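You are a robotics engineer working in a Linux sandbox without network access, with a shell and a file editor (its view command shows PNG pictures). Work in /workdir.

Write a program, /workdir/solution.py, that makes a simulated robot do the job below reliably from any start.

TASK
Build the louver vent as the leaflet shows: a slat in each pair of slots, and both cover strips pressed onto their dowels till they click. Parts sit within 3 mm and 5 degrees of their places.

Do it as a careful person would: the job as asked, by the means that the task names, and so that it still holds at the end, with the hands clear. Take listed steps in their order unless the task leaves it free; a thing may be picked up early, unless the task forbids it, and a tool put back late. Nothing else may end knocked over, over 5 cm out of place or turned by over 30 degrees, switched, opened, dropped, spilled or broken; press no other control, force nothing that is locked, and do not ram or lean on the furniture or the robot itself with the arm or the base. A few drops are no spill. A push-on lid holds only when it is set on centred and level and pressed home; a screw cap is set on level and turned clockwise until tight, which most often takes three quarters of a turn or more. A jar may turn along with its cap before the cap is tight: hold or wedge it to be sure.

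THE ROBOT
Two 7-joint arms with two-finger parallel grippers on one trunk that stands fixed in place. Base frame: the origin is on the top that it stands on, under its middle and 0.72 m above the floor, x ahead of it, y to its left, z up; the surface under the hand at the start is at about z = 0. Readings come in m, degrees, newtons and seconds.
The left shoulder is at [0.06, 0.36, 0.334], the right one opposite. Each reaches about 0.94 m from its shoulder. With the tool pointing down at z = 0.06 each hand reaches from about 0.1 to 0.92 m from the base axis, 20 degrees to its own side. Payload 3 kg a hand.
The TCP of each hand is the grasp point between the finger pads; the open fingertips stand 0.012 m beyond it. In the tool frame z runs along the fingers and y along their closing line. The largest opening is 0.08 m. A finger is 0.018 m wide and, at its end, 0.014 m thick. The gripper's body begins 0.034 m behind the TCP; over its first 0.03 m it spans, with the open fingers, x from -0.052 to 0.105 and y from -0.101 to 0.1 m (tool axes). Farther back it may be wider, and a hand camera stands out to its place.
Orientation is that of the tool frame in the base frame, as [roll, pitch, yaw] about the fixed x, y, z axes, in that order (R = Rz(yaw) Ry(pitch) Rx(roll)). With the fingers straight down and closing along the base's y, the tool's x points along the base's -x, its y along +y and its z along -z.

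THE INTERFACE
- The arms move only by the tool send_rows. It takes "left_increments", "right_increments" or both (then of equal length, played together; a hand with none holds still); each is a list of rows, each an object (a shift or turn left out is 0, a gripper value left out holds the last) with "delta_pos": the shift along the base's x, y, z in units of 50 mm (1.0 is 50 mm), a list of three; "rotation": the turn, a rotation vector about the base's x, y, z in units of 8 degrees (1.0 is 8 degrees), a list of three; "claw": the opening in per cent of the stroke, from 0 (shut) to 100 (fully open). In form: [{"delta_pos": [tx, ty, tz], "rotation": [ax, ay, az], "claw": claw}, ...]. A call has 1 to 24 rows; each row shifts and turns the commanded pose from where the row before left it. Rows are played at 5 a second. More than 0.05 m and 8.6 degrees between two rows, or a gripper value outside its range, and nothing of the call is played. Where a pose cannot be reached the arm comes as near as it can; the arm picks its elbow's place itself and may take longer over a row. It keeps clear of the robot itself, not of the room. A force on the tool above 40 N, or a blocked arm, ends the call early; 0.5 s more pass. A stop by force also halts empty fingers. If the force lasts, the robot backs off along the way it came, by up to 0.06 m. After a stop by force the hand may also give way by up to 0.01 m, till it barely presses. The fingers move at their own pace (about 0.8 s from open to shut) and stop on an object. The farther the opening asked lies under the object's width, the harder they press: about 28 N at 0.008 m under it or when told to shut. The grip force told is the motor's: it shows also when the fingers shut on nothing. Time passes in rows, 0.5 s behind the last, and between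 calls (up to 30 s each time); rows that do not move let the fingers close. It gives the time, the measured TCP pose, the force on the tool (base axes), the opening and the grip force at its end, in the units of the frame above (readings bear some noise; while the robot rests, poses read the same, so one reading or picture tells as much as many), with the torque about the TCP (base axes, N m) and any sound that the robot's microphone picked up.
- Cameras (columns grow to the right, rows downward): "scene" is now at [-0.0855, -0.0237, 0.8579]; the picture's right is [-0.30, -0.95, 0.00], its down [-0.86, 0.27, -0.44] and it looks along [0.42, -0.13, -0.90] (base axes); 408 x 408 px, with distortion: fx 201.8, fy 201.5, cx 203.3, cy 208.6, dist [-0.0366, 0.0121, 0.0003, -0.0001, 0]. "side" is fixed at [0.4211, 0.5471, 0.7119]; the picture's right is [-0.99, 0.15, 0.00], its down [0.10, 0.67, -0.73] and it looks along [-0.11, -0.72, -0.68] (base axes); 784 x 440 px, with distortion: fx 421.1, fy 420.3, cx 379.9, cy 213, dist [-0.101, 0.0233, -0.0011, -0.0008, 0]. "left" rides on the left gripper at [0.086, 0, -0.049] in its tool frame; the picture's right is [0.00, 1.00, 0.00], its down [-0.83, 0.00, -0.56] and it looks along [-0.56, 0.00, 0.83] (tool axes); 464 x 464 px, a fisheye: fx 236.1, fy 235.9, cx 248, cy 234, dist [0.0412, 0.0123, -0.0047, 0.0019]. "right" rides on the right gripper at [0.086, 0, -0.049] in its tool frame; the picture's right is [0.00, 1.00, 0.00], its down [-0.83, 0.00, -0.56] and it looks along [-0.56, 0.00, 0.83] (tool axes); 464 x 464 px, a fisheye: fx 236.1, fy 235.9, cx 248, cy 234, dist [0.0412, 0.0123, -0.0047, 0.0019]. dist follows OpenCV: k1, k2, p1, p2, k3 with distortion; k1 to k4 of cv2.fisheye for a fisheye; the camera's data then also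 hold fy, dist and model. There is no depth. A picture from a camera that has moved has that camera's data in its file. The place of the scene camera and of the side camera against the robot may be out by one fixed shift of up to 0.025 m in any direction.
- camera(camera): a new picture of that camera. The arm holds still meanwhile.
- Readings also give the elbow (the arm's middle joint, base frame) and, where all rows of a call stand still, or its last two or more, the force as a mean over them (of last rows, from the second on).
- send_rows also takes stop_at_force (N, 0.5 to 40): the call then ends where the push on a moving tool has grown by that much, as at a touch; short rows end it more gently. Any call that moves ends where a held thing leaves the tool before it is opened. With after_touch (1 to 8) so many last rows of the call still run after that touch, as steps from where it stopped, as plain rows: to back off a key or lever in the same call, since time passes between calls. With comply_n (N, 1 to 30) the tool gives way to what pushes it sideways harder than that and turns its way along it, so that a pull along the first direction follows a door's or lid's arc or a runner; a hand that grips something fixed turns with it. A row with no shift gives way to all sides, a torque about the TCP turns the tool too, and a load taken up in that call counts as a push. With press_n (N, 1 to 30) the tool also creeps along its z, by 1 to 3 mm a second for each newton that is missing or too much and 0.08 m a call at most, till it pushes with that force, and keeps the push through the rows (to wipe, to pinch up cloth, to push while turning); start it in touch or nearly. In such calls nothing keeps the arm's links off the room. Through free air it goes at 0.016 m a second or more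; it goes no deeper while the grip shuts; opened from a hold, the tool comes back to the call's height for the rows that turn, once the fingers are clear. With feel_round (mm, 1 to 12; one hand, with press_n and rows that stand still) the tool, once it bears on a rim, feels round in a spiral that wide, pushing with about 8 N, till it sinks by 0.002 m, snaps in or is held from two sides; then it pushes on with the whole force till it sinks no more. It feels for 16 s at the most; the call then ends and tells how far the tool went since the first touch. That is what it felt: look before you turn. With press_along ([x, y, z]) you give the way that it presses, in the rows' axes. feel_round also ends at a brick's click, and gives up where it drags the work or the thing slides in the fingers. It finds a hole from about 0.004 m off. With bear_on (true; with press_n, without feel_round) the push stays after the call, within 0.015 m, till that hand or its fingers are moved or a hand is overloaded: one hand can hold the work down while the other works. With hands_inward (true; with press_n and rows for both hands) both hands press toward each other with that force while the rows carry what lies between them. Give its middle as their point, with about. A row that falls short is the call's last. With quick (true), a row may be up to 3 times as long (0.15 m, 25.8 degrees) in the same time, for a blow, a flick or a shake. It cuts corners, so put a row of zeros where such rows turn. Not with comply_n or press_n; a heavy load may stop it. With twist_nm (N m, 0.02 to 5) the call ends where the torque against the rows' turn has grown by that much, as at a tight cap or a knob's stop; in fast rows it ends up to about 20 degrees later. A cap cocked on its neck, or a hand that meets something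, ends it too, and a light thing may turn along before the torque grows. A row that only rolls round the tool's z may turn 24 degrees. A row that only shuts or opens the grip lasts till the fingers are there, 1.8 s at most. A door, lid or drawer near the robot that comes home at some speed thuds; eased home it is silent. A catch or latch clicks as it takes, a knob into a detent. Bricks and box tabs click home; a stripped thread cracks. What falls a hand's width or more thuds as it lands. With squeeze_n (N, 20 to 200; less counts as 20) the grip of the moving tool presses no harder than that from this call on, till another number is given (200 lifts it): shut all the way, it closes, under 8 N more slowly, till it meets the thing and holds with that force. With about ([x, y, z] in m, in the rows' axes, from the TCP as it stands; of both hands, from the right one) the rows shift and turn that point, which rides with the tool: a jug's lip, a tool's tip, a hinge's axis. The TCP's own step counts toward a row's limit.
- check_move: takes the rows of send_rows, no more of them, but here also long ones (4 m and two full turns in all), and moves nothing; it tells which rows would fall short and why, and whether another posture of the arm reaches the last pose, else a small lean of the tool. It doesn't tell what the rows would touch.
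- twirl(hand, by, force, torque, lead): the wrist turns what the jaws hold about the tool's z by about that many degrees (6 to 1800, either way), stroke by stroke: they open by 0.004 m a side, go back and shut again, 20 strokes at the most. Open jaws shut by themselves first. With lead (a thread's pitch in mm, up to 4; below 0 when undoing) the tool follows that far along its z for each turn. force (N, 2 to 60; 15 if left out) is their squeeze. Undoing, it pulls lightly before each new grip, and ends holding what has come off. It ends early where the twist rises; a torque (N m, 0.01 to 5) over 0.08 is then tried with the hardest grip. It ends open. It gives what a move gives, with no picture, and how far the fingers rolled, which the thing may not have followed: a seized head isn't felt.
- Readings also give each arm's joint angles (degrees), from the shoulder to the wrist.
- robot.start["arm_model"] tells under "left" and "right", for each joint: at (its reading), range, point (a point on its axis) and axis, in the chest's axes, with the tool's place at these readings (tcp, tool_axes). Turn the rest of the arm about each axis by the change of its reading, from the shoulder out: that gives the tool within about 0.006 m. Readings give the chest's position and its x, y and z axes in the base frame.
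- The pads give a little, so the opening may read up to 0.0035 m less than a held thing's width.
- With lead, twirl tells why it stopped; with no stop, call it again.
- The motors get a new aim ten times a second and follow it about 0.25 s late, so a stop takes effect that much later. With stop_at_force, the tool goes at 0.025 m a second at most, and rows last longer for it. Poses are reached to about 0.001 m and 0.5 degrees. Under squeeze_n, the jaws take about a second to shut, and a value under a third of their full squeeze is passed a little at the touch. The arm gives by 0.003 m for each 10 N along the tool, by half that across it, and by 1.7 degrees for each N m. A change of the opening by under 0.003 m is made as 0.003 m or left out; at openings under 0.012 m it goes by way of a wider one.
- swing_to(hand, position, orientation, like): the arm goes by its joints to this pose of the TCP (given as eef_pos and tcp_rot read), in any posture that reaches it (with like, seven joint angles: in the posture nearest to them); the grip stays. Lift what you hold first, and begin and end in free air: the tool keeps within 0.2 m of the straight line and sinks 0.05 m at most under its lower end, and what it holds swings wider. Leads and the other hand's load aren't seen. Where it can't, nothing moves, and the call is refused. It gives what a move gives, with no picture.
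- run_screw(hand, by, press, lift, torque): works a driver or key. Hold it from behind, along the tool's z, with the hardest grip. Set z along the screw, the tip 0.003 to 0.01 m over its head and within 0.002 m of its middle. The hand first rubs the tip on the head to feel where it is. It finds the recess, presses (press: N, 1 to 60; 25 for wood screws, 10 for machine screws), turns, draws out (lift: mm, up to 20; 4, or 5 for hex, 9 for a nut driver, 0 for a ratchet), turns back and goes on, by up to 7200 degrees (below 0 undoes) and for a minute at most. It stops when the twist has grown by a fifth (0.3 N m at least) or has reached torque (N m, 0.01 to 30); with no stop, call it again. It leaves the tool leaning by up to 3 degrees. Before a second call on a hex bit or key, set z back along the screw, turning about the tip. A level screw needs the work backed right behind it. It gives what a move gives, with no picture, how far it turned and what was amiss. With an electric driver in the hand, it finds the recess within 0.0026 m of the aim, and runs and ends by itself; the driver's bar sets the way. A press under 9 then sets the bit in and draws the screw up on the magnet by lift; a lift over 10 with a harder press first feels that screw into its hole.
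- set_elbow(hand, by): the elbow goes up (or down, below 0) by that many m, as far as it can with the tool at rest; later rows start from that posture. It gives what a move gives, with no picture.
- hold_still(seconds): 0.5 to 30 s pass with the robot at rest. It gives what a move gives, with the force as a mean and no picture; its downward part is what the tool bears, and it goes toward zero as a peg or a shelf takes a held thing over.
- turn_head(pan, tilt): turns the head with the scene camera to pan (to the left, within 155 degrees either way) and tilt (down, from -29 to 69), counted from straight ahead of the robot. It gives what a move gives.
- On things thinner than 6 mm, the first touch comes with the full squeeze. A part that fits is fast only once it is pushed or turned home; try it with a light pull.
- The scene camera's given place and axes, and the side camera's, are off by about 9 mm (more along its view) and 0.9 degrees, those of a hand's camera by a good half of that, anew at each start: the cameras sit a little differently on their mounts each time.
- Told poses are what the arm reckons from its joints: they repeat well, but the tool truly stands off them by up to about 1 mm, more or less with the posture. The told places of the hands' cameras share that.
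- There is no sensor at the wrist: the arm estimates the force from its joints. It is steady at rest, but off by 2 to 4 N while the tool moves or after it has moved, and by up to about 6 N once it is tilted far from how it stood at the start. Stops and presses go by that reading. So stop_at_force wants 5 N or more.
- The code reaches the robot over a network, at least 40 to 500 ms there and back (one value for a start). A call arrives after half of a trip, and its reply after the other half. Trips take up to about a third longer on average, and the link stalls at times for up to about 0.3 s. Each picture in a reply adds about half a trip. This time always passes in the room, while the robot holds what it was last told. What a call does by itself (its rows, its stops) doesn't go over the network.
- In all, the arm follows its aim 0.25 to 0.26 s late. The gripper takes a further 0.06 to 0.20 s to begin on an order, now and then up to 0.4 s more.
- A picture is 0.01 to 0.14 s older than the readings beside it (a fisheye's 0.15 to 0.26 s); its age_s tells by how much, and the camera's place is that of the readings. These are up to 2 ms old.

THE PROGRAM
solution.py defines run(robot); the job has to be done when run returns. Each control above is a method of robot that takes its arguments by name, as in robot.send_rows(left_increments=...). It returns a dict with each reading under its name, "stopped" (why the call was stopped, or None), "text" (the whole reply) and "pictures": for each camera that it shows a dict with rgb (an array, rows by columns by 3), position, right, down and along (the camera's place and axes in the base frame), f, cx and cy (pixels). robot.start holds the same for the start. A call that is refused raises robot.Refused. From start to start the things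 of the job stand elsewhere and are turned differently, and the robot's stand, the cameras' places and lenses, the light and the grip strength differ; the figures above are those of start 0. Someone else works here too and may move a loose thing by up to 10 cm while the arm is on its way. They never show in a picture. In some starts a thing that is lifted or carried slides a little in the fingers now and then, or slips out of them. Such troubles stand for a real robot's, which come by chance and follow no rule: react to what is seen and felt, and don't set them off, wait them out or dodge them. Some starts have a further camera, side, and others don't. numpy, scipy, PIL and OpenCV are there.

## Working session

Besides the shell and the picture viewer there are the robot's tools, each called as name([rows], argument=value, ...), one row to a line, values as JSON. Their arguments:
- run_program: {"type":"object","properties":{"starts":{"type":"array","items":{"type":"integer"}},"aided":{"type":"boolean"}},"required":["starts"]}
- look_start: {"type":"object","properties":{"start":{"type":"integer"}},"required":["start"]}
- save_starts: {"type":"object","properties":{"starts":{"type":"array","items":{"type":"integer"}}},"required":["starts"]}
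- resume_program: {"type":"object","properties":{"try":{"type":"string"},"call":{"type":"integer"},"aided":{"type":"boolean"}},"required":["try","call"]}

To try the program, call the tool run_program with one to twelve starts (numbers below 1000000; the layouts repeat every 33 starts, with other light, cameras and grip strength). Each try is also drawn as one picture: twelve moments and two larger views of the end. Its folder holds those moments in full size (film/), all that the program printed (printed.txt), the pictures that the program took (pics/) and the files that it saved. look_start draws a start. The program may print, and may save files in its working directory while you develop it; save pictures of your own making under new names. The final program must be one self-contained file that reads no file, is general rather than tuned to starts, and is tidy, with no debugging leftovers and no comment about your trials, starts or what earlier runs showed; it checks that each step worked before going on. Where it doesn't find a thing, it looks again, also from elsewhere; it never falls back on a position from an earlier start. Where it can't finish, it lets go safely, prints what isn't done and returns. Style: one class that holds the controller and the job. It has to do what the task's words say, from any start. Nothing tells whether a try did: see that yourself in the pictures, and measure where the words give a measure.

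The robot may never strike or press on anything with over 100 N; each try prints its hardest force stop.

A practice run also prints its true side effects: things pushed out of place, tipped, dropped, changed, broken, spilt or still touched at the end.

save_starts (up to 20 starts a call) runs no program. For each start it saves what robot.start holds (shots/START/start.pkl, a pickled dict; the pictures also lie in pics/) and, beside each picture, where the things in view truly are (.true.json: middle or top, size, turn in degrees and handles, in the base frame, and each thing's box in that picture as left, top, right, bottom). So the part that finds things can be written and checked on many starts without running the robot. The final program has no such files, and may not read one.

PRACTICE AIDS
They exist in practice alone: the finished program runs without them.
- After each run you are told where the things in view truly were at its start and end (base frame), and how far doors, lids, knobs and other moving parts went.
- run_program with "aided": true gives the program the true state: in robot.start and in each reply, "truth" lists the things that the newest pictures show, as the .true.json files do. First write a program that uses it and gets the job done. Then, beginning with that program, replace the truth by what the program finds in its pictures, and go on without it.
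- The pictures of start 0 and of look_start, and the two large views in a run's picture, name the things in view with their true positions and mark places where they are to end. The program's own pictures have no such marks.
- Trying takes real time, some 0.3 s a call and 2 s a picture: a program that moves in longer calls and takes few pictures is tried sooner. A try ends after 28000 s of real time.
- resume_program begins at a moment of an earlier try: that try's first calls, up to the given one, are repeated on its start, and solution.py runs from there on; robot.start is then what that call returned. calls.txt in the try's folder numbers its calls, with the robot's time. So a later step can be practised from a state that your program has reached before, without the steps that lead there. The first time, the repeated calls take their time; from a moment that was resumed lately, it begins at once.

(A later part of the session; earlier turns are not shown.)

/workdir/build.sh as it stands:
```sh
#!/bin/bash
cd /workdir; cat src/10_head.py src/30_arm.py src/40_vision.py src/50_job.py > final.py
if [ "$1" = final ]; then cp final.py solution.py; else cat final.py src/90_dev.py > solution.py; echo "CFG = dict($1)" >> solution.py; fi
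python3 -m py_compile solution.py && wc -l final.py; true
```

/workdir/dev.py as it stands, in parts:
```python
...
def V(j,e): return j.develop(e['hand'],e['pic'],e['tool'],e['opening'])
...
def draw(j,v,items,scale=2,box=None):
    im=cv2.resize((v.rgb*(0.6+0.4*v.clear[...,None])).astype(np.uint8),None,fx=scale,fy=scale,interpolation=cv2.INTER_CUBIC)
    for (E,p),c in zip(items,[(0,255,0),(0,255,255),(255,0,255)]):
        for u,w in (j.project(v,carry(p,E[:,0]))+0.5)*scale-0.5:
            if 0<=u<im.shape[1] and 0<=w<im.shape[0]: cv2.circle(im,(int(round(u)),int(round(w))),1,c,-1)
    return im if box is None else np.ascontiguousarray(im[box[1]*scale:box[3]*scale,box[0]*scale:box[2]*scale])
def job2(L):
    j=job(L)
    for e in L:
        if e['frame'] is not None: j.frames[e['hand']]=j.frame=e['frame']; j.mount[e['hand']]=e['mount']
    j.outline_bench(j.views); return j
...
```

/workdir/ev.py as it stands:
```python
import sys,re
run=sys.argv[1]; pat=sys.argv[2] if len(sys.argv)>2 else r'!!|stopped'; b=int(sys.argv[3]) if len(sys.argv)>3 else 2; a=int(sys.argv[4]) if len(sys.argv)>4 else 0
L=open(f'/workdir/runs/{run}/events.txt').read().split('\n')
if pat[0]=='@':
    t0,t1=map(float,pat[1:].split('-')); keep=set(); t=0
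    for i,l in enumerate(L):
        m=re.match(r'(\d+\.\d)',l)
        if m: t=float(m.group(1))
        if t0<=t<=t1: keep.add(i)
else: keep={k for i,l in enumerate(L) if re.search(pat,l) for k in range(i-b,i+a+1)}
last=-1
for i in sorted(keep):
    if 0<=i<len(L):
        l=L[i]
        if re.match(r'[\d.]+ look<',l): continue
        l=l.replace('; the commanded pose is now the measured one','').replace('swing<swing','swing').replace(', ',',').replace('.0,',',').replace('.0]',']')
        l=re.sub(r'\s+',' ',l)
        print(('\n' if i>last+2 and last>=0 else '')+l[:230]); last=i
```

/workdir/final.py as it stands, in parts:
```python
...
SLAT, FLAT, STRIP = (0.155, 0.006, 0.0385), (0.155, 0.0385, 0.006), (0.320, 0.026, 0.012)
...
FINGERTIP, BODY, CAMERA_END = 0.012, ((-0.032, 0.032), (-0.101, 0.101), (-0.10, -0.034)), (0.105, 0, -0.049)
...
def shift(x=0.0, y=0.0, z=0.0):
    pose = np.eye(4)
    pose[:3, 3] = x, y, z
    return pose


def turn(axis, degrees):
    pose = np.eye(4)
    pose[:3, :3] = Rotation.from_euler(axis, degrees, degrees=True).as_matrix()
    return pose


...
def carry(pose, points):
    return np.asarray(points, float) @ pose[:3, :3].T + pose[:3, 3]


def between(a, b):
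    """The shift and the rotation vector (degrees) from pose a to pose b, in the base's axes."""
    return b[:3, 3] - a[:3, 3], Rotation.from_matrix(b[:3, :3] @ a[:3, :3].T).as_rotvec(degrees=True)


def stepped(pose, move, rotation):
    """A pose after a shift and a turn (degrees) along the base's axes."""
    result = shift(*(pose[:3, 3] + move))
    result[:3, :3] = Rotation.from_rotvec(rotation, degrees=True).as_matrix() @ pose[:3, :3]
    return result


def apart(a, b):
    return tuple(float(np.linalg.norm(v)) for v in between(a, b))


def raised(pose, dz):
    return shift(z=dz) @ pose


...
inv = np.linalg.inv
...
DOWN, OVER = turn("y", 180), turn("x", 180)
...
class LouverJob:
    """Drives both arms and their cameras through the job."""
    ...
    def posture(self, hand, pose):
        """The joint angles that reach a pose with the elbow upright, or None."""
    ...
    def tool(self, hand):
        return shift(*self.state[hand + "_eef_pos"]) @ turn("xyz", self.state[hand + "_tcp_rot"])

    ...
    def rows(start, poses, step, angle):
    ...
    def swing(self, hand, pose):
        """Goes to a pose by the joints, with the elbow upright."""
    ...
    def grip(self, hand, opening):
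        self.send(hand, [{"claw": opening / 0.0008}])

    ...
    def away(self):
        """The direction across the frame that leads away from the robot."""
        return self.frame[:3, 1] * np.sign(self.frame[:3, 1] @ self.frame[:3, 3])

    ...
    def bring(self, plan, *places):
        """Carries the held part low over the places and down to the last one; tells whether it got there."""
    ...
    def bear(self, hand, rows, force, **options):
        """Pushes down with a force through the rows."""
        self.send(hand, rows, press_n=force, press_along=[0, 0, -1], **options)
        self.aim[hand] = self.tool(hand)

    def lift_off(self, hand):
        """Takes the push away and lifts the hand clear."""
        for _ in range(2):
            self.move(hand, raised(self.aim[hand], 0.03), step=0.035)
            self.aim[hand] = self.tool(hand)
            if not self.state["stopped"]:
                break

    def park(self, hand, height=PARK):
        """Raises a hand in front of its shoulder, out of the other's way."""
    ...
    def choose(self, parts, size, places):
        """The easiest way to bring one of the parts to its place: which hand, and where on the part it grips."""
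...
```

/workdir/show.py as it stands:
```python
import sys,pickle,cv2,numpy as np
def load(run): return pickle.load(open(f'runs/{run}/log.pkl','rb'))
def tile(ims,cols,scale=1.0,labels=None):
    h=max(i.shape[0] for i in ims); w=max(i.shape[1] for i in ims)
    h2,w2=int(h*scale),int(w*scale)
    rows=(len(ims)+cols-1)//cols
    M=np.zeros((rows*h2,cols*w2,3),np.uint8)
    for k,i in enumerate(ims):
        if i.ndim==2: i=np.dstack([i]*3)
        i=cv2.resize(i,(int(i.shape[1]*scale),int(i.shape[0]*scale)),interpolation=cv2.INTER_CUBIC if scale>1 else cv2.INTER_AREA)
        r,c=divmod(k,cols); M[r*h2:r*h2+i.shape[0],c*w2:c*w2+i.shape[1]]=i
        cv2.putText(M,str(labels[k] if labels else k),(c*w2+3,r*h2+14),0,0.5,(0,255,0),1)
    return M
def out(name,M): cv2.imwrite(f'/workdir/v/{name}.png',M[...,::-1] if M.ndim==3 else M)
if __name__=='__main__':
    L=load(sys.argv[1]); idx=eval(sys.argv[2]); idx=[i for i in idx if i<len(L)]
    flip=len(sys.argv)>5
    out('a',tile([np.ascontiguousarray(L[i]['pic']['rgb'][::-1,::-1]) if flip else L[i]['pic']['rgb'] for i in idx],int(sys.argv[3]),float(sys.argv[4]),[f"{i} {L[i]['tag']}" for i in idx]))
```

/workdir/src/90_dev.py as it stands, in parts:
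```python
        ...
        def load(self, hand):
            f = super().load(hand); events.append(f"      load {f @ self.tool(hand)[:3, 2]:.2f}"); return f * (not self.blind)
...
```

```bash
cd /workdir && python3 ev.py 052_start160 '@150-305' | grep -v "look_round\|fit n" | cut -c1-190; python3 ev.py 052_start148 'HIT' 3 1 | cut -c1-200
```

```text
150.1 move<settle<set_strip l [525.2,-60.8,66.4] [-179.9,9.9,-45.1] F=[-0.6,-1.6,1.7] o=0.025 q=[43,40,-1,100,0,50,-183] 
151.6 move<settle<set_strip l [526.4,-61.6,66.8] [179.4,9.9,-44.7] F=[-1.5,-1.2,1.2] o=0.025 q=[42,40,0,100,0,50,-183] 
153.5 move<set_strip<build_strips l [526.3,-61.7,61.3] [179.4,10.1,-44.7] F=[-1.2,-0.9,1.7] o=0.025 q=[42,40,0,99,0,50,-183] ["stopped in row 5 (left hand): the force on the tool changed by 
156.6 bear<set_strip<build_strips l [525.6,-61.2,53.7] [179.8,8.1,-44.7] F=[-3,0.7,5.5] o=0.025 q=[42,40,0,102,0,46,-182] ['the left tool went since the first touch: [-0.0007,0.0006,-0.0072]
157.9 grip<set_strip<build_strips l [525.6,-61.2,53.6] [179.8,8,-44.7] F=[-1.3,0.1,2] o=0.034 q=[42,40,0,102,0,46,-182] 
159.0 move<lift_off<set_strip l [525.8,-61,83.5] [179.8,8.2,-44.7] F=[-1.7,-1.5,0.7] o=0.034 q=[42,37,0,102,-1,49,-182] 
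160.5 grip<press_strip<build_strips l [525.9,-61.3,83.6] [179.8,8.2,-44.7] F=[-1.8,-1.3,1.2] o=0.0 q=[42,37,0,102,-1,49,-182] 
162.4 move<press_strip<build_strips l [466.1,-1.5,77.4] [179.9,-0.2,-44.9] F=[-0.6,-0.7,0.7] o=0.0 q=[40,24,2,128,-1,27,-182] 
164.5 move<press_strip<build_strips l [466,-1.4,66.8] [179.9,0.1,-44.9] F=[-1.7,-1.1,0.5] o=0.0 q=[40,26,2,128,-1,26,-182] ["stopped in row 6 (left hand): the force on the tool changed by as
167.2 bear<press_strip<build_strips l [466.1,-1.5,66.7] [179.9,0,-44.9] F=[-5.2,1,17.4] o=0.0 q=[40,26,2,128,-2,26,-182] 
168.3 move<lift_off<press_strip l [464.5,-0.5,89] [179.9,0,-44.9] F=[-1.2,1,-0.5] o=0.0 q=[39,23,2,129,-2,29,-182] 
!! press_strip x
184.1 move<withdraw<travel l [406.9,-61.1,220.2] [179.9,-19.9,-134.5] F=[0.1,-0.7,1.3] o=0.0796 q=[47,8,-1,126,27,48,72] 
190.9 move<withdraw<travel l [328.5,16.7,160.2] [180,-20,-134.7] F=[1.2,1.3,1.2] o=0.0796 q=[46,0,2,148,36,36,64] 
!! stray#19
207.9 grip<fetch<fetch_or_drag l [526.8,-95.9,160] [-180,-20.1,-134.7] F=[-1.2,-2,0.9] o=0.034 q=[41,31,0,102,26,52,68] 
209.6 move<withdraw<travel l [484.8,-138.1,159.8] [180,-20,-134.7] F=[1.9,0.5,-0.7] o=0.034 q=[45,30,1,103,26,50,73] 
212.3 swing<travel<fetch l [370.7,-25.4,125.2] [-179.9,0.1,133.7] F=[-0.8,-3.4,0.9] o=0.034 q=[51,12,0,139,0,29,4] 
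214.0 move<travel<fetch l [432,36,111.4] [-179.8,0,133.8] F=[-0.3,1.1,0.5] o=0.034 q=[44,14,-3,139,2,28,-6] 
215.2 move<take<fetch l [431.8,36.2,111] [-179.8,0,133.8] F=[-0.5,1,0.6] o=0.034 q=[44,14,-3,139,2,27,-6] 
217.7 move<take<fetch l [432.4,35.6,71.8] [-179.8,0,133.9] F=[-1.9,-0.2,1.4] o=0.034 q=[43,20,-2,138,2,22,-7] 
219.4 move<settle<take l [432.5,35.4,71.9] [-179.8,0,133.8] F=[-1.8,-0.4,1.3] o=0.034 q=[43,20,-2,138,2,22,-7] 
220.8 move<settle<take l [431.8,36.5,71.5] [179.9,-0.2,134.1] F=[-1.4,-0.7,1] o=0.034 q=[44,20,-2,138,2,22,-6] 
222.3 move<settle<take l [432,36.3,71.9] [179.9,-0.2,134.2] F=[-1.7,0.2,2.1] o=0.034 q=[44,20,-2,138,2,22,-6] 
223.8 move<settle<take l [432.3,36,72.3] [-180,0.5,134.2] F=[-3.3,0.1,3] o=0.034 q=[43,20,-2,138,2,21,-6] 
225.7 move<take<fetch l [432.2,36.2,51.4] [-180,0.5,134.2] F=[-1,-0.5,1.1] o=0.034 q=[43,23,-2,138,2,19,-6] 
227.0 grip<take<fetch l [431.1,34.9,51.2] [-179.9,0.5,134.1] F=[-4.5,-4.2,0.9] o=0.0253 q=[43,23,-2,138,2,19,-6] 
228.8 move<draw_out<take l [432.1,36.5,70.9] [-180,0.3,134] F=[-0.3,0,-2.4] o=0.0253 q=[43,20,-2,138,2,22,-6] 
230.7 move<withdraw<bring l [371.1,-26,105.1] [-180,0.3,134] F=[-0.3,-1.1,-0.5] o=0.0253 q=[50,15,1,138,-1,26,6] 
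232.0 move<sweep<<genexpr> l [391.9,-2.9,104.6] [-179.8,0,135.2] F=[-1.4,-1.5,0.1] o=0.0253 q=[48,15,0,139,0,26,2] 
233.3 move<bring<set_strip l [392.4,-3.3,71.5] [-179.8,0,135.2] F=[-0.9,-0.5,-0.4] o=0.0253 q=[50,20,-2,138,2,22,1] 
234.5 look#20 present left
239.4 move<set_strip<build_strips l [430.6,34.8,66.9] [180,2.8,134.5] F=[-0.1,-0.8,-0.5] o=0.0253 q=[44,20,-2,140,3,17,-7] 
240.9 move<settle<set_strip l [430.7,34.6,59.8] [180,2.9,134.5] F=[-2.3,-0.4,1.6] o=0.0253 q=[44,21,-2,140,3,16,-7] 
242.4 move<settle<set_strip l [429.9,34.8,60.3] [180,2.8,134.5] F=[-1.3,-0.9,1.5] o=0.0253 q=[44,21,-2,140,3,16,-7] 
243.9 move<settle<set_strip l [430,34.8,60.2] [180,2.8,135] F=[-1,0,0.3] o=0.0253 q=[44,21,-2,140,3,16,-6] 
245.4 move<settle<set_strip l [430.1,35.3,60] [179.7,3.2,134.5] F=[-1.3,0,0.4] o=0.0253 q=[44,21,-2,140,3,16,-6] 
247.7 move<set_strip<build_strips l [430.3,34.9,49.1] [179.8,3.2,134.5] F=[-1.7,0.8,1.4] o=0.0253 q=[44,23,-2,140,3,14,-6] ["stopped in row 6 (left hand): the force on the tool changed by as
252.6 bear<set_strip<build_strips l [429.3,35.3,49.2] [179.9,3.3,134.7] F=[1.5,-1.4,0.9] o=0.0253 q=[43,23,-2,140,3,14,-6] ['the left tool went since the first touch: [-0.0013,0.0002,0]','st
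256.4 bear<set_strip<build_strips l [429.6,33.5,49] [180,3.2,134.7] F=[0.2,1.6,0.8] o=0.0253 q=[43,23,-2,140,3,14,-6] ['the left tool went since the first touch: [0.0004,-0.0017,0]','stopped
!! HIT bear<set_strip<build_strips
257.4 move<lift_off<set_strip l [429.2,33.9,78.4] [179.9,3.2,134.6] F=[-3.3,0.4,-0.6] o=0.0253 q=[44,18,-2,140,2,18,-6] 
259.1 move<withdraw<bring l [370.9,-25.3,105.8] [179.9,3.3,134.6] F=[-0.3,-0.1,-0.6] o=0.0253 q=[52,14,0,141,-1,22,7] 
260.4 move<sweep<<genexpr> l [392.6,-2.8,105.6] [-179.9,2.8,135.1] F=[0.7,0.9,-1.3] o=0.0253 q=[48,14,-1,141,0,22,2] 
261.7 move<bring<set_strip l [392.8,-3.4,67.5] [-179.9,2.8,135.1] F=[-0.4,-0.5,1.1] o=0.0253 q=[48,20,0,140,0,17,2] 
262.9 look#21 present left
266.0 move<set_strip<build_strips l [430.3,33.6,67.6] [179.9,2.9,135.1] F=[-0.1,0.1,0.1] o=0.0253 q=[42,20,-1,140,1,17,-4] 
267.5 move<settle<set_strip l [430.2,33.3,60.6] [179.9,3,135.1] F=[-0.8,-0.4,-0.5] o=0.0253 q=[42,21,-1,140,1,16,-4] 
269.0 move<settle<set_strip l [430.2,33.5,59.5] [-180,2.9,134.6] F=[-1.4,-2.6,1.1] o=0.0253 q=[42,21,0,140,1,16,-5] 
270.5 move<settle<set_strip l [429.4,34,60.1] [179.9,2.9,134.6] F=[0.4,-1.8,0.4] o=0.0253 q=[42,21,0,140,1,16,-5] 
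272.0 move<settle<set_strip l [429.3,33.9,60] [179.9,2.9,134.6] F=[-0.8,-0.4,-0.4] o=0.0253 q=[42,21,0,140,1,16,-5] 
274.3 move<set_strip<build_strips l [429.8,33.8,49.1] [-180,2.9,134.6] F=[-0.1,-1,0.3] o=0.0253 q=[42,23,0,139,1,15,-5] ["stopped in row 6 (left hand): the force on the tool changed by as mu
275.9 bear<set_strip<build_strips l [429.4,34.3,49] [180,2.7,134.7] F=[-0.1,-0.9,0.2] o=0.0253 q=[42,23,0,139,1,15,-5] ['the left tool went since the first touch: [-0.0004,0.0005,-0.0001]','
!! HIT bear<set_strip<build_strips
279.0 bear<set_strip<build_strips l [430.3,34.7,48.9] [180,2.7,134.7] F=[-0.2,-0.6,0.2] o=0.0253 q=[42,23,0,139,1,15,-5] ['the left tool went since the first touch: [0.0008,0.0007,0]','stopp
!! HIT bear<set_strip<build_strips
280.1 move<lift_off<set_strip l [429.9,35.1,78.9] [180,2.7,134.6] F=[-1.8,-0.6,-2.2] o=0.0253 q=[42,18,0,140,1,19,-5] 
281.8 move<withdraw<bring l [370.7,-25.7,104.9] [179.9,2.7,134.6] F=[-0.4,0.7,0.8] o=0.0253 q=[49,14,2,140,-2,23,7] 
283.2 move<sweep<<genexpr> l [392.5,-3.4,104.8] [180,2.7,135.2] F=[-2.3,-1,1] o=0.0253 q=[46,14,1,141,-1,22,4] 
284.5 move<bring<set_strip l [392.4,-3,66.7] [179.9,2.7,135.2] F=[-0.2,-0.9,1.9] o=0.0253 q=[46,20,1,140,-2,17,4] 
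285.6 look#22 present left
290.4 move<set_strip<build_strips l [429.9,34.7,66.2] [180,2.7,135.2] F=[2,-0.8,1.4] o=0.0253 q=[40,20,1,140,-1,17,-3] 
291.8 move<settle<set_strip l [429.6,34.6,59.2] [180,2.7,135.2] F=[0.4,-1.5,1.4] o=0.0253 q=[40,21,1,140,-1,16,-3] 
293.3 move<settle<set_strip l [429.7,35,59.5] [-179.9,3.3,134.7] F=[0.4,-0.8,0.4] o=0.0253 q=[40,21,1,140,0,15,-4] 
294.8 move<settle<set_strip l [430.1,36.1,59.7] [-179.9,3.3,134.7] F=[-3.2,0.5,0.4] o=0.0253 q=[40,21,1,140,0,15,-4] 
296.3 move<settle<set_strip l [430,34.6,59.6] [-180,2.6,134.7] F=[-2,-0.2,0.3] o=0.0253 q=[40,21,1,140,-1,16,-4] 
298.6 move<set_strip<build_strips l [430.2,34.7,49.3] [-180,2.6,134.6] F=[-1.3,-0.9,0.2] o=0.0253 q=[40,23,1,139,-1,15,-3] ["stopped in row 6 (left hand): the force on the tool changed by as
299.9 bear<set_strip<build_strips l [429.9,35,48.9] [180,2.6,134.7] F=[0.2,0.9,1.6] o=0.0253 q=[40,23,1,139,-1,15,-3] ['stopped in row 3 (left hand): the force on the tool passed its limit a
!! HIT bear<set_strip<build_strips
85.0 move<draw_out<take l [242,-165.4,33.4] [-180,-0.1,80.8] F=[-0.4,-1.2,-1.9] o=0.0252 q=[68,32,3,124,-4,24,-26] 
86.7 move<withdraw<bring l [241.9,-165.5,104.8] [-180,-0.1,80.8] F=[1.4,-0.8,-2] o=0.0252 q=[68,22,2,126,-2,32,-27] 
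91.3 move<sweep<<genexpr> l [284.8,-147.2,112.2] [177.7,-1.1,9.4] F=[10.7,-5.5,0.5] o=0.0578 q=[51,21,14,128,-11,29,-96] ['stopped in row 15 (left hand): the force on the tool passed its limit at 56 N
!! HIT move<sweep<<genexpr>
!! sweep x
```

```bash
cd /workdir && grep -h -B1 "HIT bear" runs/0[3-5]*/events.txt | grep -v HIT | grep -v "^--" | sed 's/\[.stopped.*//; s/\[.the left.*//; s/\[.the right.*//' | cut -c1-170; cat > q65.py <<'E'
from dev import *
import pickle, multiprocessing as mp
runs,R=pickle.load(open('mc.pkl','rb'))
def one(a):
    k,res=a; out=[]
    if not res: return out
    L=load(runs[k]); j=job2(L); j.empty=[]; j.grooves=L[-1]['world']['grooves']; j.slats=[]
    far=round(j.away()@j.frame[:3,1])
    for n,s,p in res:
      for rail in (far,-far):
        j.strips=[s]; plan=j.choose(j.strips,STRIP,functools.partial(j.strip_places,rail))
        if not plan: continue
        h=plan.hand; path=[]; j.aim[h]=raised(plan.grasp,0.02)
        def move(hand,*poses,**k):
            for q in poses:
                m,r=between(j.aim[hand],q); path.extend(stepped(j.aim[hand],m*t,r*t) for t in (0.25,0.5,0.75,1)); j.aim[hand]=q
            j.state={**j.state,hand+'_joint angles':j.posture(hand,j.aim[hand]) if j.posture(hand,j.aim[hand]) is not None else np.zeros(7)}
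            return True
        j.move=move; j.park=lambda *a:None
        stage=shift(*-0.052*rail*j.frame[:3,1])@raised(plan.place,0.022)
        j.bring(plan,stage)
        pts=np.concatenate([carry(q@plan.grip,np.linspace((-.16,0,0),(.16,0,0),17)) for q in path[4:]])
        ds=min(np.linalg.norm(pts[:,:2]-a.shoulder[:2],axis=1).min() for a in j.arm.values()); dp=np.hypot(pts[:,0],pts[:,1]).min()
        lf=carry(inv(j.leaflet),pts); dl=(0.364*lf[:,2]-lf[:,0])[np.abs(lf[:,1])<0.22].min()
        s0=carry(s,np.linspace((-.16,0,0),(.16,0,0),17)); ds0=min(np.linalg.norm(s0[:,:2]-a.shoulder[:2],axis=1).min() for a in j.arm.values())
        out.append((k,n,rail==far,apart(plan.grasp@plan.grip,plan.place)[1],ds,ds0,dp,dl))
    return out
O=np.array([o for r in mp.Pool(2).map(one,R) for o in r]); print(len(O),'turn>60:',(O[:,3]>60).mean())
print(O[(O[:,4]<0.125)&(O[:,4]<O[:,5]-0.003)|(O[:,6]<0.05)|(O[:,7]<0.03)]*[1,1,1,1,1e3,1e3,1e3,1e3])
E
time python3 q65.py
```

```text
577.2 bear<set_strip<build_strips l [308.1, -78.7, 49.8] [179.8, 9.6, 86.6] F=[-0.5, -0.4, 0.6] o=0.0252 q=[35, 26, 20, 140, -19, 9, -22] 
1722.5 bear<drag<fetch_or_drag l [188.2, -94.2, 18.3] [179.9, -0.1, 87.7] F=[0.5, -0.6, -1.4] o=0.0 q=[74, 27, 0, 140, 0, 13, -18] 
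1767.2 bear<drag<fetch_or_drag l [193.9, -93.6, 18.3] [-180.0, -0.1, 86.9] F=[0.1, 0.0, -1.0] o=0.0 q=[71, 27, 2, 140, -4, 14, -17] 
509.1 bear<press_strip<build_strips r [526.4, -30.4, 60.5] [180.0, 0.2, -90.4] F=[0.1, 1.1, 0.4] o=0.0 q=[40, 30, -4, 122, 5, 28, -58] 
645.9 bear<press_strip<build_strips r [528.6, 71.5, 60.5] [-179.9, 0.0, -90.1] F=[-1.9, -1.6, 1.6] o=0.0 q=[46, 38, -3, 107, 4, 35, -50] 
790.3 bear<drag<fetch_or_drag r [108.0, 56.9, 24.1] [180.0, 0.1, 14.4] F=[-1.0, 0.2, 1.1] o=0.0006 q=[48, 26, 26, 146, -47, 15, -77] 
347.5 bear<drag<fetch_or_drag r [130.0, 115.4, 24.5] [179.9, 0.0, -74.0] F=[-1.3, 1.2, 0.5] o=0.0 q=[81, 26, 1, 139, -1, 15, -24] 
192.1 bear<drag<fetch_or_drag r [128.5, 116.0, 25.3] [180.0, 0.1, -74.0] F=[-1.8, 1.3, 0.9] o=0.0 q=[77, 26, 4, 139, -6, 15, -20] 
215.6 bear<drag<fetch_or_drag r [129.8, 116.0, 24.2] [-180.0, -0.1, -164.0] F=[-0.7, -0.6, 0.1] o=0.0 q=[77, 26, 3, 139, -6, 15, 70] 
262.5 bear<drag<fetch_or_drag r [165.3, 127.2, 24.2] [-179.9, 0.2, 15.8] F=[-1.1, -0.2, 0.3] o=0.0 q=[72, 28, 5, 135, -7, 17, -113] 
256.4 bear<set_strip<build_strips l [429.6, 33.5, 49.0] [180.0, 3.2, 134.7] F=[0.2, 1.6, 0.8] o=0.0253 q=[43, 23, -2, 140, 3, 14, -6] 
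275.9 bear<set_strip<build_strips l [429.4, 34.3, 49.0] [180.0, 2.7, 134.7] F=[-0.1, -0.9, 0.2] o=0.0253 q=[42, 23, 0, 139, 1, 15, -5] 
279.0 bear<set_strip<build_strips l [430.3, 34.7, 48.9] [180.0, 2.7, 134.7] F=[-0.2, -0.6, 0.2] o=0.0253 q=[42, 23, 0, 139, 1, 15, -5] 
299.9 bear<set_strip<build_strips l [429.9, 35.0, 48.9] [180.0, 2.6, 134.7] F=[0.2, 0.9, 1.6] o=0.0253 q=[40, 23, 1, 139, -1, 15, -3] 
1106 turn>60: 0.10940325497287523
[]
real	0m40.547s
user	1m17.535s
sys	0m1.168s
```

```bash
cd /workdir && cat > src/91_probe.py <<'E'


def run(robot):
    job = LouverJob(robot)
    job.park('left'); job.park('right')
    h = 'right'; job.grip(h, 0)
    spot = shift(0.126, 0.116, 0.012) @ turn('z', 106) @ DOWN
    way = 0.04 * np.array([0.961, 0.276, 0])
    job.swing(h, shift(0.22, 0.116, 0.125) @ turn('z', -74) @ OVER)
    for mode, pitch in (('press', 0), ('rows', 0), ('press', 15), ('rows', 15), ('press3', 0)):
        res = []
        for k in range(6):
            grasp = shift(*spot[:3, 3]) @ turn('z', -74) @ OVER @ shift(z=-FINGERTIP) @ turn('y', pitch)
            job.move(h, raised(grasp, 0.02)); job.move(h, raised(grasp, -0.01), step=0.003, stop_at_force=6)
            a = job.tool(h)
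            if mode == 'press': job.bear(h, job.rows(spot, [shift(*way) @ spot], 0.004, 1), 6)
            elif mode == 'press3': job.bear(h, [{}] * 4 + job.rows(spot, [shift(*way) @ spot], 0.004, 1), 6)
            else: job.move(h, raised(job.aim[h], -0.0025), shift(*way) @ raised(job.aim[h], -0.0025), step=0.004)
            moved = (job.tool(h)[:3, 3] - a[:3, 3]) * (1, 1, 0)
            res.append((bool(job.state['stopped']), round(np.linalg.norm(moved) * 1e3), job.state[h + '_contact_force'][2], round(a[2, 3] * 1e3, 1), round(job.state[h + '_joint angles'][5])))
            job.lift_off(h); spot = shift(*moved) @ spot
            way = 0.04 * np.array([0.961, 0.276, 0]) * (1 if spot[0, 3] < 0.145 else -1)
        print(mode, pitch, res)
    print(spot[:3, 3]); job.park(h)
E
./build.sh final; cat final.py src/91_probe.py > solution.py
```

```text
1482 final.py
```

run_program(starts=[147])

```text
start 147: the program ran to its end; ended at 231 s after 126 calls; force stops 11, the hardest at 40 N; side effects: none; picture: runs/053_start147/film.png
truly, at the start (base frame, m): louver slat middle [0.33, 0.429, 0.031], turned -124.0 degrees; louver slat middle [0.308, 0.395, 0.031], turned -124.0 degrees; louver slat middle [0.286, 0.362, 0.031], turned -124.0 degrees; louver slat middle [0.264, 0.329, 0.031], turned -124.0 degrees; louver slat middle [0.419, -0.268, 0.031], turned -67.0 degrees; louver slat middle [0.435, -0.305, 0.031], turned -67.0 degrees; louver slat middle [0.451, -0.341, 0.031], turned -67.0 degrees; louver slat middle [0.466, -0.378, 0.031], turned -67.0 degrees; louver slat middle [0.482, -0.415, 0.031], turned -67.0 degrees; cover strip middle [0.126, 0.116, 0.006], turned 106.0 degrees; cover strip middle [0.221, 0.047,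 0.006], turned -89.0 degrees; leaflet middle [0.635, 0.065, 0.133], turned -90.0 degrees; slat stand middle [0.451, -0.341, 0.012], turned 23.0 degrees; folding rule middle [0.68, -0.45, 0.017], turned -80.0 degrees; louver frame middle [0.395, 0.02, 0.023], turned -90.0 degrees
truly, at the end (base frame, m): louver slat middle [0.33, 0.429, 0.031], turned -124.0 degrees; louver slat middle [0.308, 0.395, 0.031], turned -124.0 degrees; louver slat middle [0.286, 0.362, 0.031], turned -124.0 degrees; louver slat middle [0.264, 0.329, 0.031], turned -124.0 degrees; louver slat middle [0.419, -0.268, 0.031], turned -67.0 degrees; louver slat middle [0.435, -0.305, 0.031], turned -67.0 degrees; louver slat middle [0.451, -0.341, 0.031], turned -67.0 degrees; louver slat middle [0.466, -0.378, 0.031], turned -67.0 degrees; louver slat middle [0.482, -0.415, 0.031], turned -67.0 degrees; cover strip middle [0.11, 0.13, 0.006], turned 86.0 degrees; cover strip middle [0.221, 0.047, 0.006], turned -89.0 degrees
press 0 [(True, 6, 1.4, np.float64(24.1), 15), (True, 2, 0.5, np.float64(24.0), 16), (False, 39, 7.2, np.float64(24.1), 17), (True, 34, 1.2, np.float64(24.0), 16), (True, 4, 2.1, np.float64(24.1), 16), (True, 8, 1.0, np.float64(24.2), 16)]
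rows 0 [(True, 33, 2.6, np.float64(24.2), 15), (True, 5, 0.7, np.float64(24.0), 16), (True, 7, 0.8, np.float64(24.1), 16), (True, 17, 0.9, np.float64(24.2), 17), (True, 25, 1.6, np.float64(23.9), 16), (True, 8, 0.9, np.float64(24.1), 16)]
press 15 [(False, 39, 5.0, np.float64(25.9), 39), (False, 39, 6.5, np.float64(25.9), 38), (False, 38, 7.4, np.float64(26.1), 39), (False, 38, 6.6, np.float64(26.0), 38), (False, 39, 6.2, np.float64(26.1), 40), (False, 38, 6.8, np.float64(26.0), 38)]
rows 15 [(False, 39, 8.1, np.float64(25.8), 40), (False, 39, 3.3, np.float64(25.9), 39), (False, 38, 7.1, np.float64(25.8), 40), (False, 38, 6.6, np.float64(25.9), 39), (False, 39, 5.1, np.float64(26.0), 41), (False, 38, 6.4, np.float64(25.9), 39)]
press3 0 [(False, 40, 6.5, np.float64(24.1), 20), (False, 39, 6.7, np.float64(24.1), 18), (False, 39, 5.6, np.float64(24.1), 20), (False, 39, 5.4, np.float64(23.9), 18), (False, 38, 6.4, np.float64(24.1), 20), (False, 39, 6.2, np.float64(24.3), 18)]
[0.13   0.1283 0.012 ]
```

```bash
cd /workdir && python3 ev.py 052_start160 '@120-152' | cut -c1-170; python3 ev.py 052_start160 '@232-236' | cut -c1-170;  python3 ev.py 052_start160 '@262-264' | cut -c1-170; python3 ev.py 052_start160 '@300-470' | grep -v "look_round\|withdraw" | cut -c1-150 | head -70; python3 - <<'E'
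from dev import *
L=load('052_start160'); j=job2(L)
ims=[]
for k in [i for i,e in enumerate(L) if e['tag']=='present'][:2]+[17]:
    e=L[k]; j.mount[e['hand']]=e['mount']; v=V(j,e)
    f=e['fits']; items=[(x[0],x[2]) for x in f[-2:]]
    ims.append(draw(j,v,items,scale=2)[100:800,100:850])
cv2.imwrite('/tmp/p.png',cv2.resize(np.hstack(ims)[...,::-1],None,fx=0.8,fy=0.8,interpolation=cv2.INTER_AREA))
E
```

```text
121.4 move<take<fetch l [205.8,-213.8,75.1] [-180,10.3,-13.8] F=[-1.1,-1.9,0.3] o=0.0343 q=[68,32,6,113,9,40,-127] 
123.9 move<take<fetch l [206.1,-214.1,35.8] [-180,10.2,-13.8] F=[-1.7,-0.3,1.9] o=0.0343 q=[70,37,5,112,10,36,-129] 
125.5 move<settle<take l [205.9,-213.8,35.9] [-180,10.2,-13.8] F=[-0.3,-0.1,1.4] o=0.0343 q=[70,37,5,112,10,36,-129] 
127.1 move<settle<take l [204.8,-214,36.1] [-179.9,9.7,-13.3] F=[0.5,-1.2,0.8] o=0.0343 q=[70,37,4,112,10,36,-128] 
128.6 move<settle<take l [205.5,-213.1,36.1] [180,10.2,-13.3] F=[-0.7,-0.5,-0.3] o=0.0343 q=[70,37,5,112,10,36,-128] 
130.1 move<settle<take l [205.4,-214,36.1] [-180,9.9,-13.7] F=[0.3,-0.7,1] o=0.0343 q=[70,37,5,112,10,36,-128] 
132.0 move<take<fetch l [205.2,-214,14.8] [-180,9.9,-13.7] F=[-1.8,-1.7,1.3] o=0.0343 q=[69,40,5,112,9,34,-128] 
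133.4 grip<take<fetch l [205.2,-214,14.9] [-180,9.9,-13.7] F=[-1.7,-1.8,1.2] o=0.025 q=[69,40,5,112,9,34,-128] 
135.2 move<draw_out<take l [205.6,-214.3,35.4] [-180,9.8,-13.7] F=[-0.2,1.4,-0.5] o=0.025 q=[69,37,5,112,9,36,-128] 
137.1 move<withdraw<bring l [243,-176.4,104.8] [-180,9.8,-13.7] F=[-2.6,-1.2,-0.2] o=0.025 q=[65,25,4,119,10,41,-132] 
140.0 move<sweep<<genexpr> l [487.7,-98.2,104.8] [-179.9,9.9,-44.7] F=[-1.1,-0.1,0.7] o=0.025 q=[47,35,0,101,0,54,-178] 
141.5 move<bring<set_strip l [488.4,-98,73.1] [-179.9,9.9,-44.6] F=[0,0.1,1.5] o=0.025 q=[46,39,0,100,0,51,-178] 
142.5 look#15 present left
 fit n=144 met=0.88 [ 0.1 -0.1 -0. ] [ 0. -0. 0.]
 fit n=144 met=0.88 [-0. -0. 0.] [ 0. -0. 0.]
 fit n=390 met=0.82 [0.3 0.7 0.4] [-0.1 -0.1 0. ]
145.7 move<set_strip<build_strips l [525.8,-61.2,73.8] [-179.9,9.8,-45.1] F=[-1.7,-2.8,1.2] o=0.025 q=[43,39,-1,100,0,51,-183] 
147.2 move<settle<set_strip l [525.9,-60.6,66.7] [-179.9,9.9,-45.1] F=[-0.9,-1.2,0.9] o=0.025 q=[43,40,-1,100,0,50,-183] 
148.6 move<settle<set_strip l [526.1,-60.8,66.4] [-179.9,9.8,-45.1] F=[-1.5,-2.5,1.2] o=0.025 q=[43,40,-1,100,0,50,-183] 
150.1 move<settle<set_strip l [525.2,-60.8,66.4] [-179.9,9.9,-45.1] F=[-0.6,-1.6,1.7] o=0.025 q=[43,40,-1,100,0,50,-183] 
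151.6 move<settle<set_strip l [526.4,-61.6,66.8] [179.4,9.9,-44.7] F=[-1.5,-1.2,1.2] o=0.025 q=[42,40,0,100,0,50,-183] 
232.0 move<sweep<<genexpr> l [391.9,-2.9,104.6] [-179.8,0,135.2] F=[-1.4,-1.5,0.1] o=0.0253 q=[48,15,0,139,0,26,2] 
233.3 move<bring<set_strip l [392.4,-3.3,71.5] [-179.8,0,135.2] F=[-0.9,-0.5,-0.4] o=0.0253 q=[50,20,-2,138,2,22,1] 
234.5 look#20 present left
 fit n=144 met=0.64 [-0.9 0.2 -2.4] [-0. 2.9 -0.3]
 fit n=144 met=0.64 [-0. 0. -0.1] [ 0. -0. -0.]
 fit n=144 met=0.64 [-0.9 0.2 -2.4] [-0. 2.9 -0.3]
262.9 look#21 present left
 fit n=144 met=0.69 [-0. -0.1 -0. ] [-0. 0. 0.1]
 fit n=144 met=0.70 [-0. -0. -0.] [-0. -0. 0.]
 fit n=390 met=0.95 [ 0.6 -0. 0.3] [0. 0. 0.]
305.8 bear<set_strip<build_strips l [430.6,34.5,48.9] [180,2.2,135] F=[-1.8,0.1,1.8] o=0.0253 q=[40,23,1,139,-1,16,-3] ['the left tool went since the 
306.9 move<lift_off<set_strip l [430.4,34.6,78.8] [180,2.3,135] F=[-1.4,-0.4,-2.4] o=0.0253 q=[40,18,1,140,-1,20,-3] 
309.8 move<sweep<<genexpr> l [371.3,-25,105.4] [-179.9,2.9,135] F=[0.6,0.2,-2.1] o=0.0253 q=[47,14,4,140,-3,22,8] 
310.9 move<bring<lay_down l [370.3,-25,80] [-179.9,2.9,135] F=[0.2,-0.5,0.1] o=0.0253 q=[47,18,4,140,-4,19,9] 
312.4 move<settle<lay_down l [370.6,-25,79.4] [-179.9,2.9,134.9] F=[0,-1.2,0.3] o=0.0253 q=[47,18,4,140,-4,19,9] 
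313.9 move<settle<lay_down l [370.3,-24.7,80.1] [179.8,3.3,135] F=[1,-1.1,1] o=0.0253 q=[48,18,3,140,-4,18,10] 
315.4 move<settle<lay_down l [370.2,-25.1,79.3] [-179.9,2.8,134.9] F=[0.5,-1.1,0.9] o=0.0253 q=[47,18,4,140,-4,19,9] 
316.9 move<settle<lay_down l [370.6,-24.5,79.1] [179.8,3.2,135.5] F=[-0.4,0,0.2] o=0.0253 q=[48,18,3,140,-4,18,10] 
320.0 move<lay_down<build_strips l [370,-24.5,43.9] [179.8,3.2,135.5] F=[-2,0.5,3.7] o=0.0253 q=[48,24,2,139,-6,14,11] ["stopped in row 11 (left hand)
321.3 grip<lay_down<build_strips l [370,-24.4,43.9] [179.8,3.2,135.5] F=[-1.2,-0.9,-0.1] o=0.0343 q=[48,24,2,139,-6,14,11] 
!! stray#26
355.4 grip<fetch<fetch_or_drag l [526.2,-95.5,160] [180,-20.1,-135] F=[-2.8,0.7,0.3] o=0.0343 q=[42,31,-2,102,27,52,68] 
359.8 swing<travel<fetch l [370.5,-25,124.8] [180,-0.1,134.9] F=[1,-0.7,1.3] o=0.0343 q=[49,12,2,139,-1,30,7] 
361.1 move<travel<fetch l [370.6,-25.5,110.8] [180,-0.1,135.1] F=[0,1.3,1.9] o=0.0343 q=[49,14,2,138,-1,28,7] 
362.2 move<take<fetch l [370.5,-25.5,111.1] [180,-0.1,135.1] F=[0.1,1.2,1.8] o=0.0343 q=[49,14,2,138,-1,28,7] 
364.8 move<take<fetch l [370.9,-25.5,72] [180,-0.1,135.1] F=[-0.9,-0.6,0.6] o=0.0343 q=[49,20,2,138,-2,22,8] 
366.4 move<settle<take l [370.7,-25.2,72] [180,-0.1,135.1] F=[-1,0.1,1.8] o=0.0343 q=[49,20,2,138,-2,22,8] 
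368.2 move<take<fetch l [371.2,-25.3,50.7] [180,-0.1,135.1] F=[-2.2,-1.5,2.4] o=0.0343 q=[49,23,2,137,-2,20,8] 
369.6 grip<take<fetch l [370.9,-25.4,50.6] [180,-0.1,135.1] F=[-1.9,-1.2,2.1] o=0.0252 q=[49,23,2,137,-2,20,8] 
371.3 move<draw_out<take l [371.1,-25.1,70.6] [180,-0.2,135.1] F=[-1.1,-1.5,0.2] o=0.0252 q=[48,20,2,138,-2,22,8] 
374.1 move<sweep<<genexpr> l [392.5,-3,104.6] [-179.9,-0.1,135.1] F=[-2,-0.4,-0.5] o=0.0252 q=[45,15,2,139,-1,27,3] 
375.5 move<bring<set_strip l [392.7,-3.2,71.2] [180,-0.1,135.1] F=[0.3,0.8,1.2] o=0.0252 q=[45,20,2,138,-2,22,4] 
376.8 look#27 present left
 fit n=144 met=0.75 [0.5 0.1 1.6] [-0. 0.1 -0.2]
 fit n=144 met=0.73 [0. 0. 0.] [-0. 0. -0.]
 fit n=390 met=0.97 [0.2 1. 0.2] [-0. 0. -0.]
379.9 move<set_strip<build_strips l [431.4,34.4,72.7] [179.9,0.2,134.6] F=[1.8,-0.1,1.8] o=0.0252 q=[42,20,-1,138,0,22,-4] 
381.3 move<settle<set_strip l [431.6,34.2,66.6] [179.9,0.2,134.6] F=[2,-1.4,0.6] o=0.0252 q=[42,21,-1,138,1,21,-4] 
382.8 move<settle<set_strip l [431.6,34.2,66.4] [179.9,0.2,134.6] F=[0.5,-0.1,1.1] o=0.0252 q=[42,21,-1,138,0,21,-4] 
384.4 move<settle<set_strip l [431.2,33.4,65.6] [-179.8,-0.3,135.1] F=[-0.2,-0.5,1] o=0.0252 q=[42,21,-1,138,1,22,-4] 
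385.9 move<settle<set_strip l [430.6,34.2,66.1] [-179.7,0.4,134.6] F=[0.1,-2.4,-1.1] o=0.0252 q=[42,21,0,138,1,21,-5] 
387.9 move<set_strip<build_strips l [431.2,33.8,52] [-179.9,0.2,134.7] F=[-1,0,4.4] o=0.0252 q=[42,23,0,138,1,19,-5] 
389.8 grip<set_strip<build_strips l [430.9,33.9,50.5] [-179.9,0.2,134.7] F=[-0.5,-0.4,0.6] o=0.0342 q=[42,23,0,138,1,19,-5] 
390.9 move<lift_off<set_strip l [430.3,34.6,80.4] [-179.9,0.2,134.6] F=[-0.7,0.8,0.5] o=0.0342 q=[42,18,0,139,1,23,-4] 
392.4 grip<press_strip<build_strips l [430.5,34.4,80.3] [-179.9,0.2,134.7] F=[-0.6,0.7,0.8] o=0.0 q=[42,18,0,138,1,23,-4] 
393.9 move<press_strip<build_strips l [466.5,-0.8,76.7] [-179.9,0,135.1] F=[-1.6,0.4,-0.1] o=0.0 q=[42,25,0,128,0,27,-4] 
396.2 move<press_strip<build_strips l [466.8,-1.1,61.9] [-179.9,0.1,135.1] F=[-0.6,0.4,0.5] o=0.0 q=[42,27,0,128,0,26,-4] ["stopped in row 7 (left han
399.0 bear<press_strip<build_strips l [466.8,-1.1,61.7] [180,0.2,135.2] F=[-3.6,2.2,15.5] o=0.0 q=[42,27,0,128,0,25,-4] 
401.6 bear<press_strip<build_strips l [466.6,-1.2,60.8] [-180,0.4,135.2] F=[-1.6,2.7,23.8] o=0.0 q=[42,27,0,128,0,25,-4] ['heard: snap']
404.4 bear<press_strip<build_strips l [466.7,-1.3,60.8] [179.9,0,135.2] F=[-0.3,1.3,27.5] o=0.0 q=[42,27,0,128,0,25,-3] 
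407.1 bear<press_strip<build_strips l [464.9,0.3,60.7] [-179.9,-0.4,135.1] F=[0.9,-0.4,6.2] o=0.0 q=[42,27,0,128,0,26,-3] 
408.2 move<lift_off<press_strip l [463.9,1.9,88.2] [-180,-0.3,135.1] F=[-0.5,-0.1,-0.6] o=0.0 q=[42,23,0,129,0,29,-3] 
413.0 swing<park<survey l [339.8,360,499.8] [-179.8,-19.7,179.8] F=[2.8,-2.6,0.2] o=0.0 q=[0,-36,0,125,0,110,0] 
415.0 swing<park<survey r [339.4,-359.7,499.5] [180,-19.9,180] F=[0.3,-1.6,2.4] o=0.08 q=[0,-36,0,125,0,110,0] 
416.1 look#28 survey left
417.7 look#29 survey right
421.4 swing<park<travel r [339.9,-360.2,660] [-180,-19.7,-180] F=[-0.6,-0.8,-0.3] o=0.08 q=[0,-24,0,90,0,133,0] 
423.5 swing<travel<looks l [360,89.5,419.8] [179.9,-19.8,179.8] F=[-1.2,0.2,-0.4] o=0.0 q=[35,-18,1,123,12,91,34] 
424.6 look#30 looks left
!! drag
428.3 swing<park<survey l [339.8,359.9,499.7] [-179.8,-19.9,179.9] F=[-1,-2.8,0.2] o=0.0 q=[0,-35,0,125,0,110,0] 
430.4 swing<park<survey r [339.9,-360,500.1] [-180,-19.9,-180] F=[3.1,-0.6,0.7] o=0.08 q=[0,-35,0,125,0,110,0] 
431.5 look#31 survey left
433.3 look#32 survey right
436.8 swing<park<travel r [339.9,-360,659.7] [180,-19.7,-180] F=[2.8,-1.1,-0.7] o=0.08 q=[0,-24,0,91,0,133,0] 
439.0 swing<travel<looks l [359.7,89.6,419.6] [180,-19.9,179.8] F=[0.4,0.1,1.2] o=0.0 q=[35,-18,1,123,12,91,34] 
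440.2 look#33 looks left
!! drag
445.1 swing<park<travel l [339.8,360.1,660.4] [-179.8,-19.8,-179.9] F=[-0.2,-0.2,-0.4] o=0.0 q=[0,-24,0,90,0,133,0] 
!! stray#36
```

View /tmp/p.png

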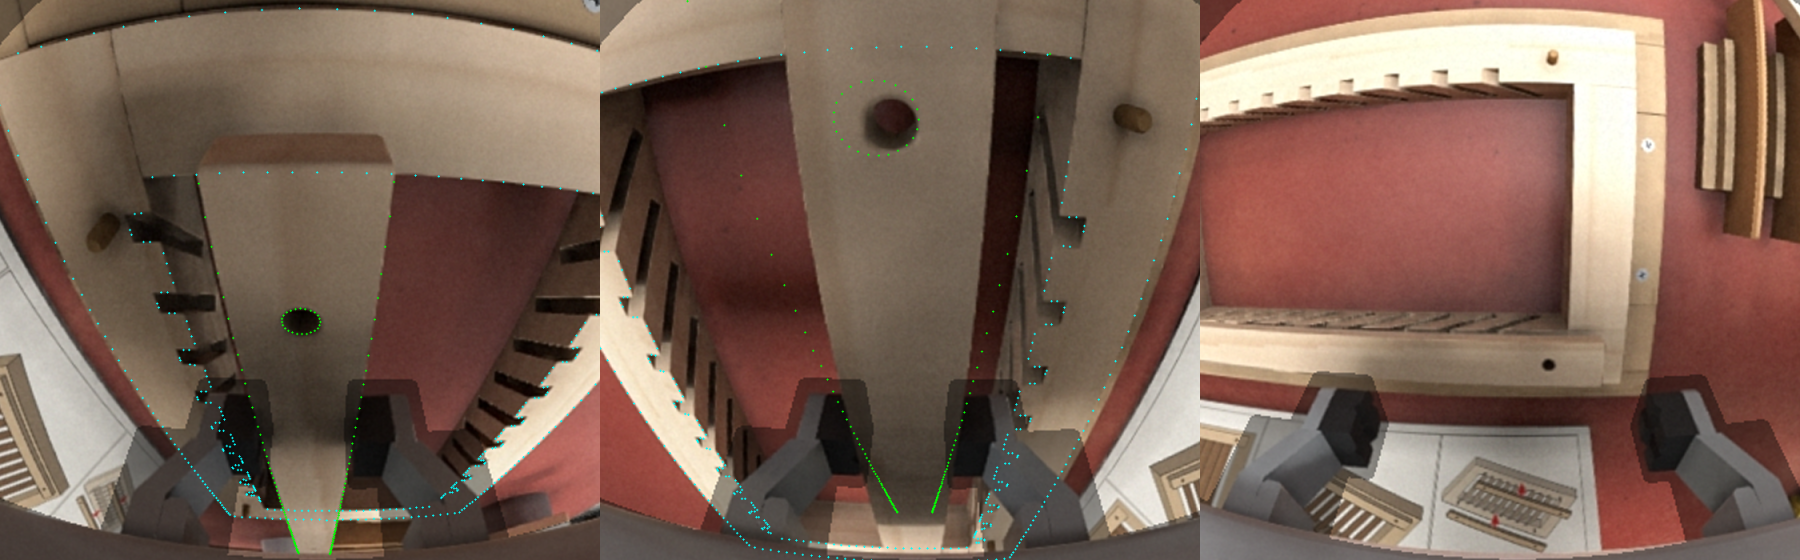

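```bash
cd /workdir && cat > q66.py <<'E'
import glob,re,numpy as np
from scipy.spatial.transform import Rotation as R
rows=[]
for f in sorted(glob.glob('runs/04[3-9]_*/events.txt')+glob.glob('runs/05[02]_*/events.txt')):
    L=open(f).read().split('\n')
    def P(l):
        m=re.findall(r'\[([-\d., ]+)\]',l); return [np.array(eval('['+x+']'),float) for x in m[:4]]
    for i,l in enumerate(L):
        if ' grip<set_strip' in l:
            k=i-1
            while 'settle<set_strip' not in L[k]: k-=1
            a,b=P(L[k]),P(L[i-1]) if not L[i-1].startswith('!!') else P(L[i-2])
            n=0
            while 'settle<set_strip' in L[k-n]: n+=1
            rot=(R.from_euler('xyz',a[1],degrees=True).inv()*R.from_euler('xyz',b[1],degrees=True)).as_rotvec(degrees=True)
            felt=sum('bear<set' in x for x in L[k:i]); bad=any('press_strip x' in x for x in L[i:i+16])
            rows.append((f.split('/')[1],n,felt,bad,np.round(b[0]-a[0],1),np.round(rot,1),b[3][5]))
print(len(rows),'felt',sum(r[2]>0 for r in rows),'bad',sum(r[3] for r in rows),'settle tries',np.bincount([r[1] for r in rows]))
for r in rows:
    if r[2] or r[3] or abs(r[5]).max()>0.8: print(r)
E
python3 q66.py
```

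```text
114 felt 11 bad 2 settle tries [ 0 16 10  5 83]
('044_start109', 4, 0, True, array([ -0.3,  -0.2, -12.2]), array([-0. , -0.4,  0. ]), np.float64(31.0))
('044_start111', 4, 1, False, array([ -0.1,   0.6, -13.3]), array([-0. ,  0.9, -0.3]), np.float64(36.0))
('046_start108', 2, 1, False, array([  0.1,  -0.7, -14.9]), array([0.3, 0. , 0.4]), np.float64(35.0))
('046_start109', 4, 1, False, array([ -0.9,   0.1, -14.5]), array([-0. ,  0.1, -0. ]), np.float64(43.0))
('046_start111', 4, 1, False, array([ -0.4,   0.5, -14.3]), array([-0.4, -0.3, -0.1]), np.float64(31.0))
('047_start121', 2, 1, False, array([  0.7,  -1.7, -14.6]), array([-0.1, -0.1,  0. ]), np.float64(24.0))
('049_start102', 4, 1, False, array([ -0.8,  -0.8, -14. ]), array([-0. , -0.6, -0.1]), np.float64(18.0))
('050_start124', 4, 2, False, array([ -0.2,  -1.5, -12.1]), array([ 0. , -0.4, -0.8]), np.float64(35.0))
('050_start126', 2, 1, False, array([ -0.8,  -0.7, -15. ]), array([ 0.1,  2.5, -0.6]), np.float64(30.0))
('050_start127', 2, 1, False, array([  0.5,  -1. , -15. ]), array([ 0.3, -0.2, -0.7]), np.float64(50.0))
('052_start103', 4, 1, False, array([ -0.3,  -0.2, -12.8]), array([ 0.1,  1.2, -0.3]), np.float64(25.0))
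('052_start160', 4, 1, True, array([ -0.8,   0.4, -13.1]), array([0.4, 1.8, 0. ]), np.float64(46.0))
```

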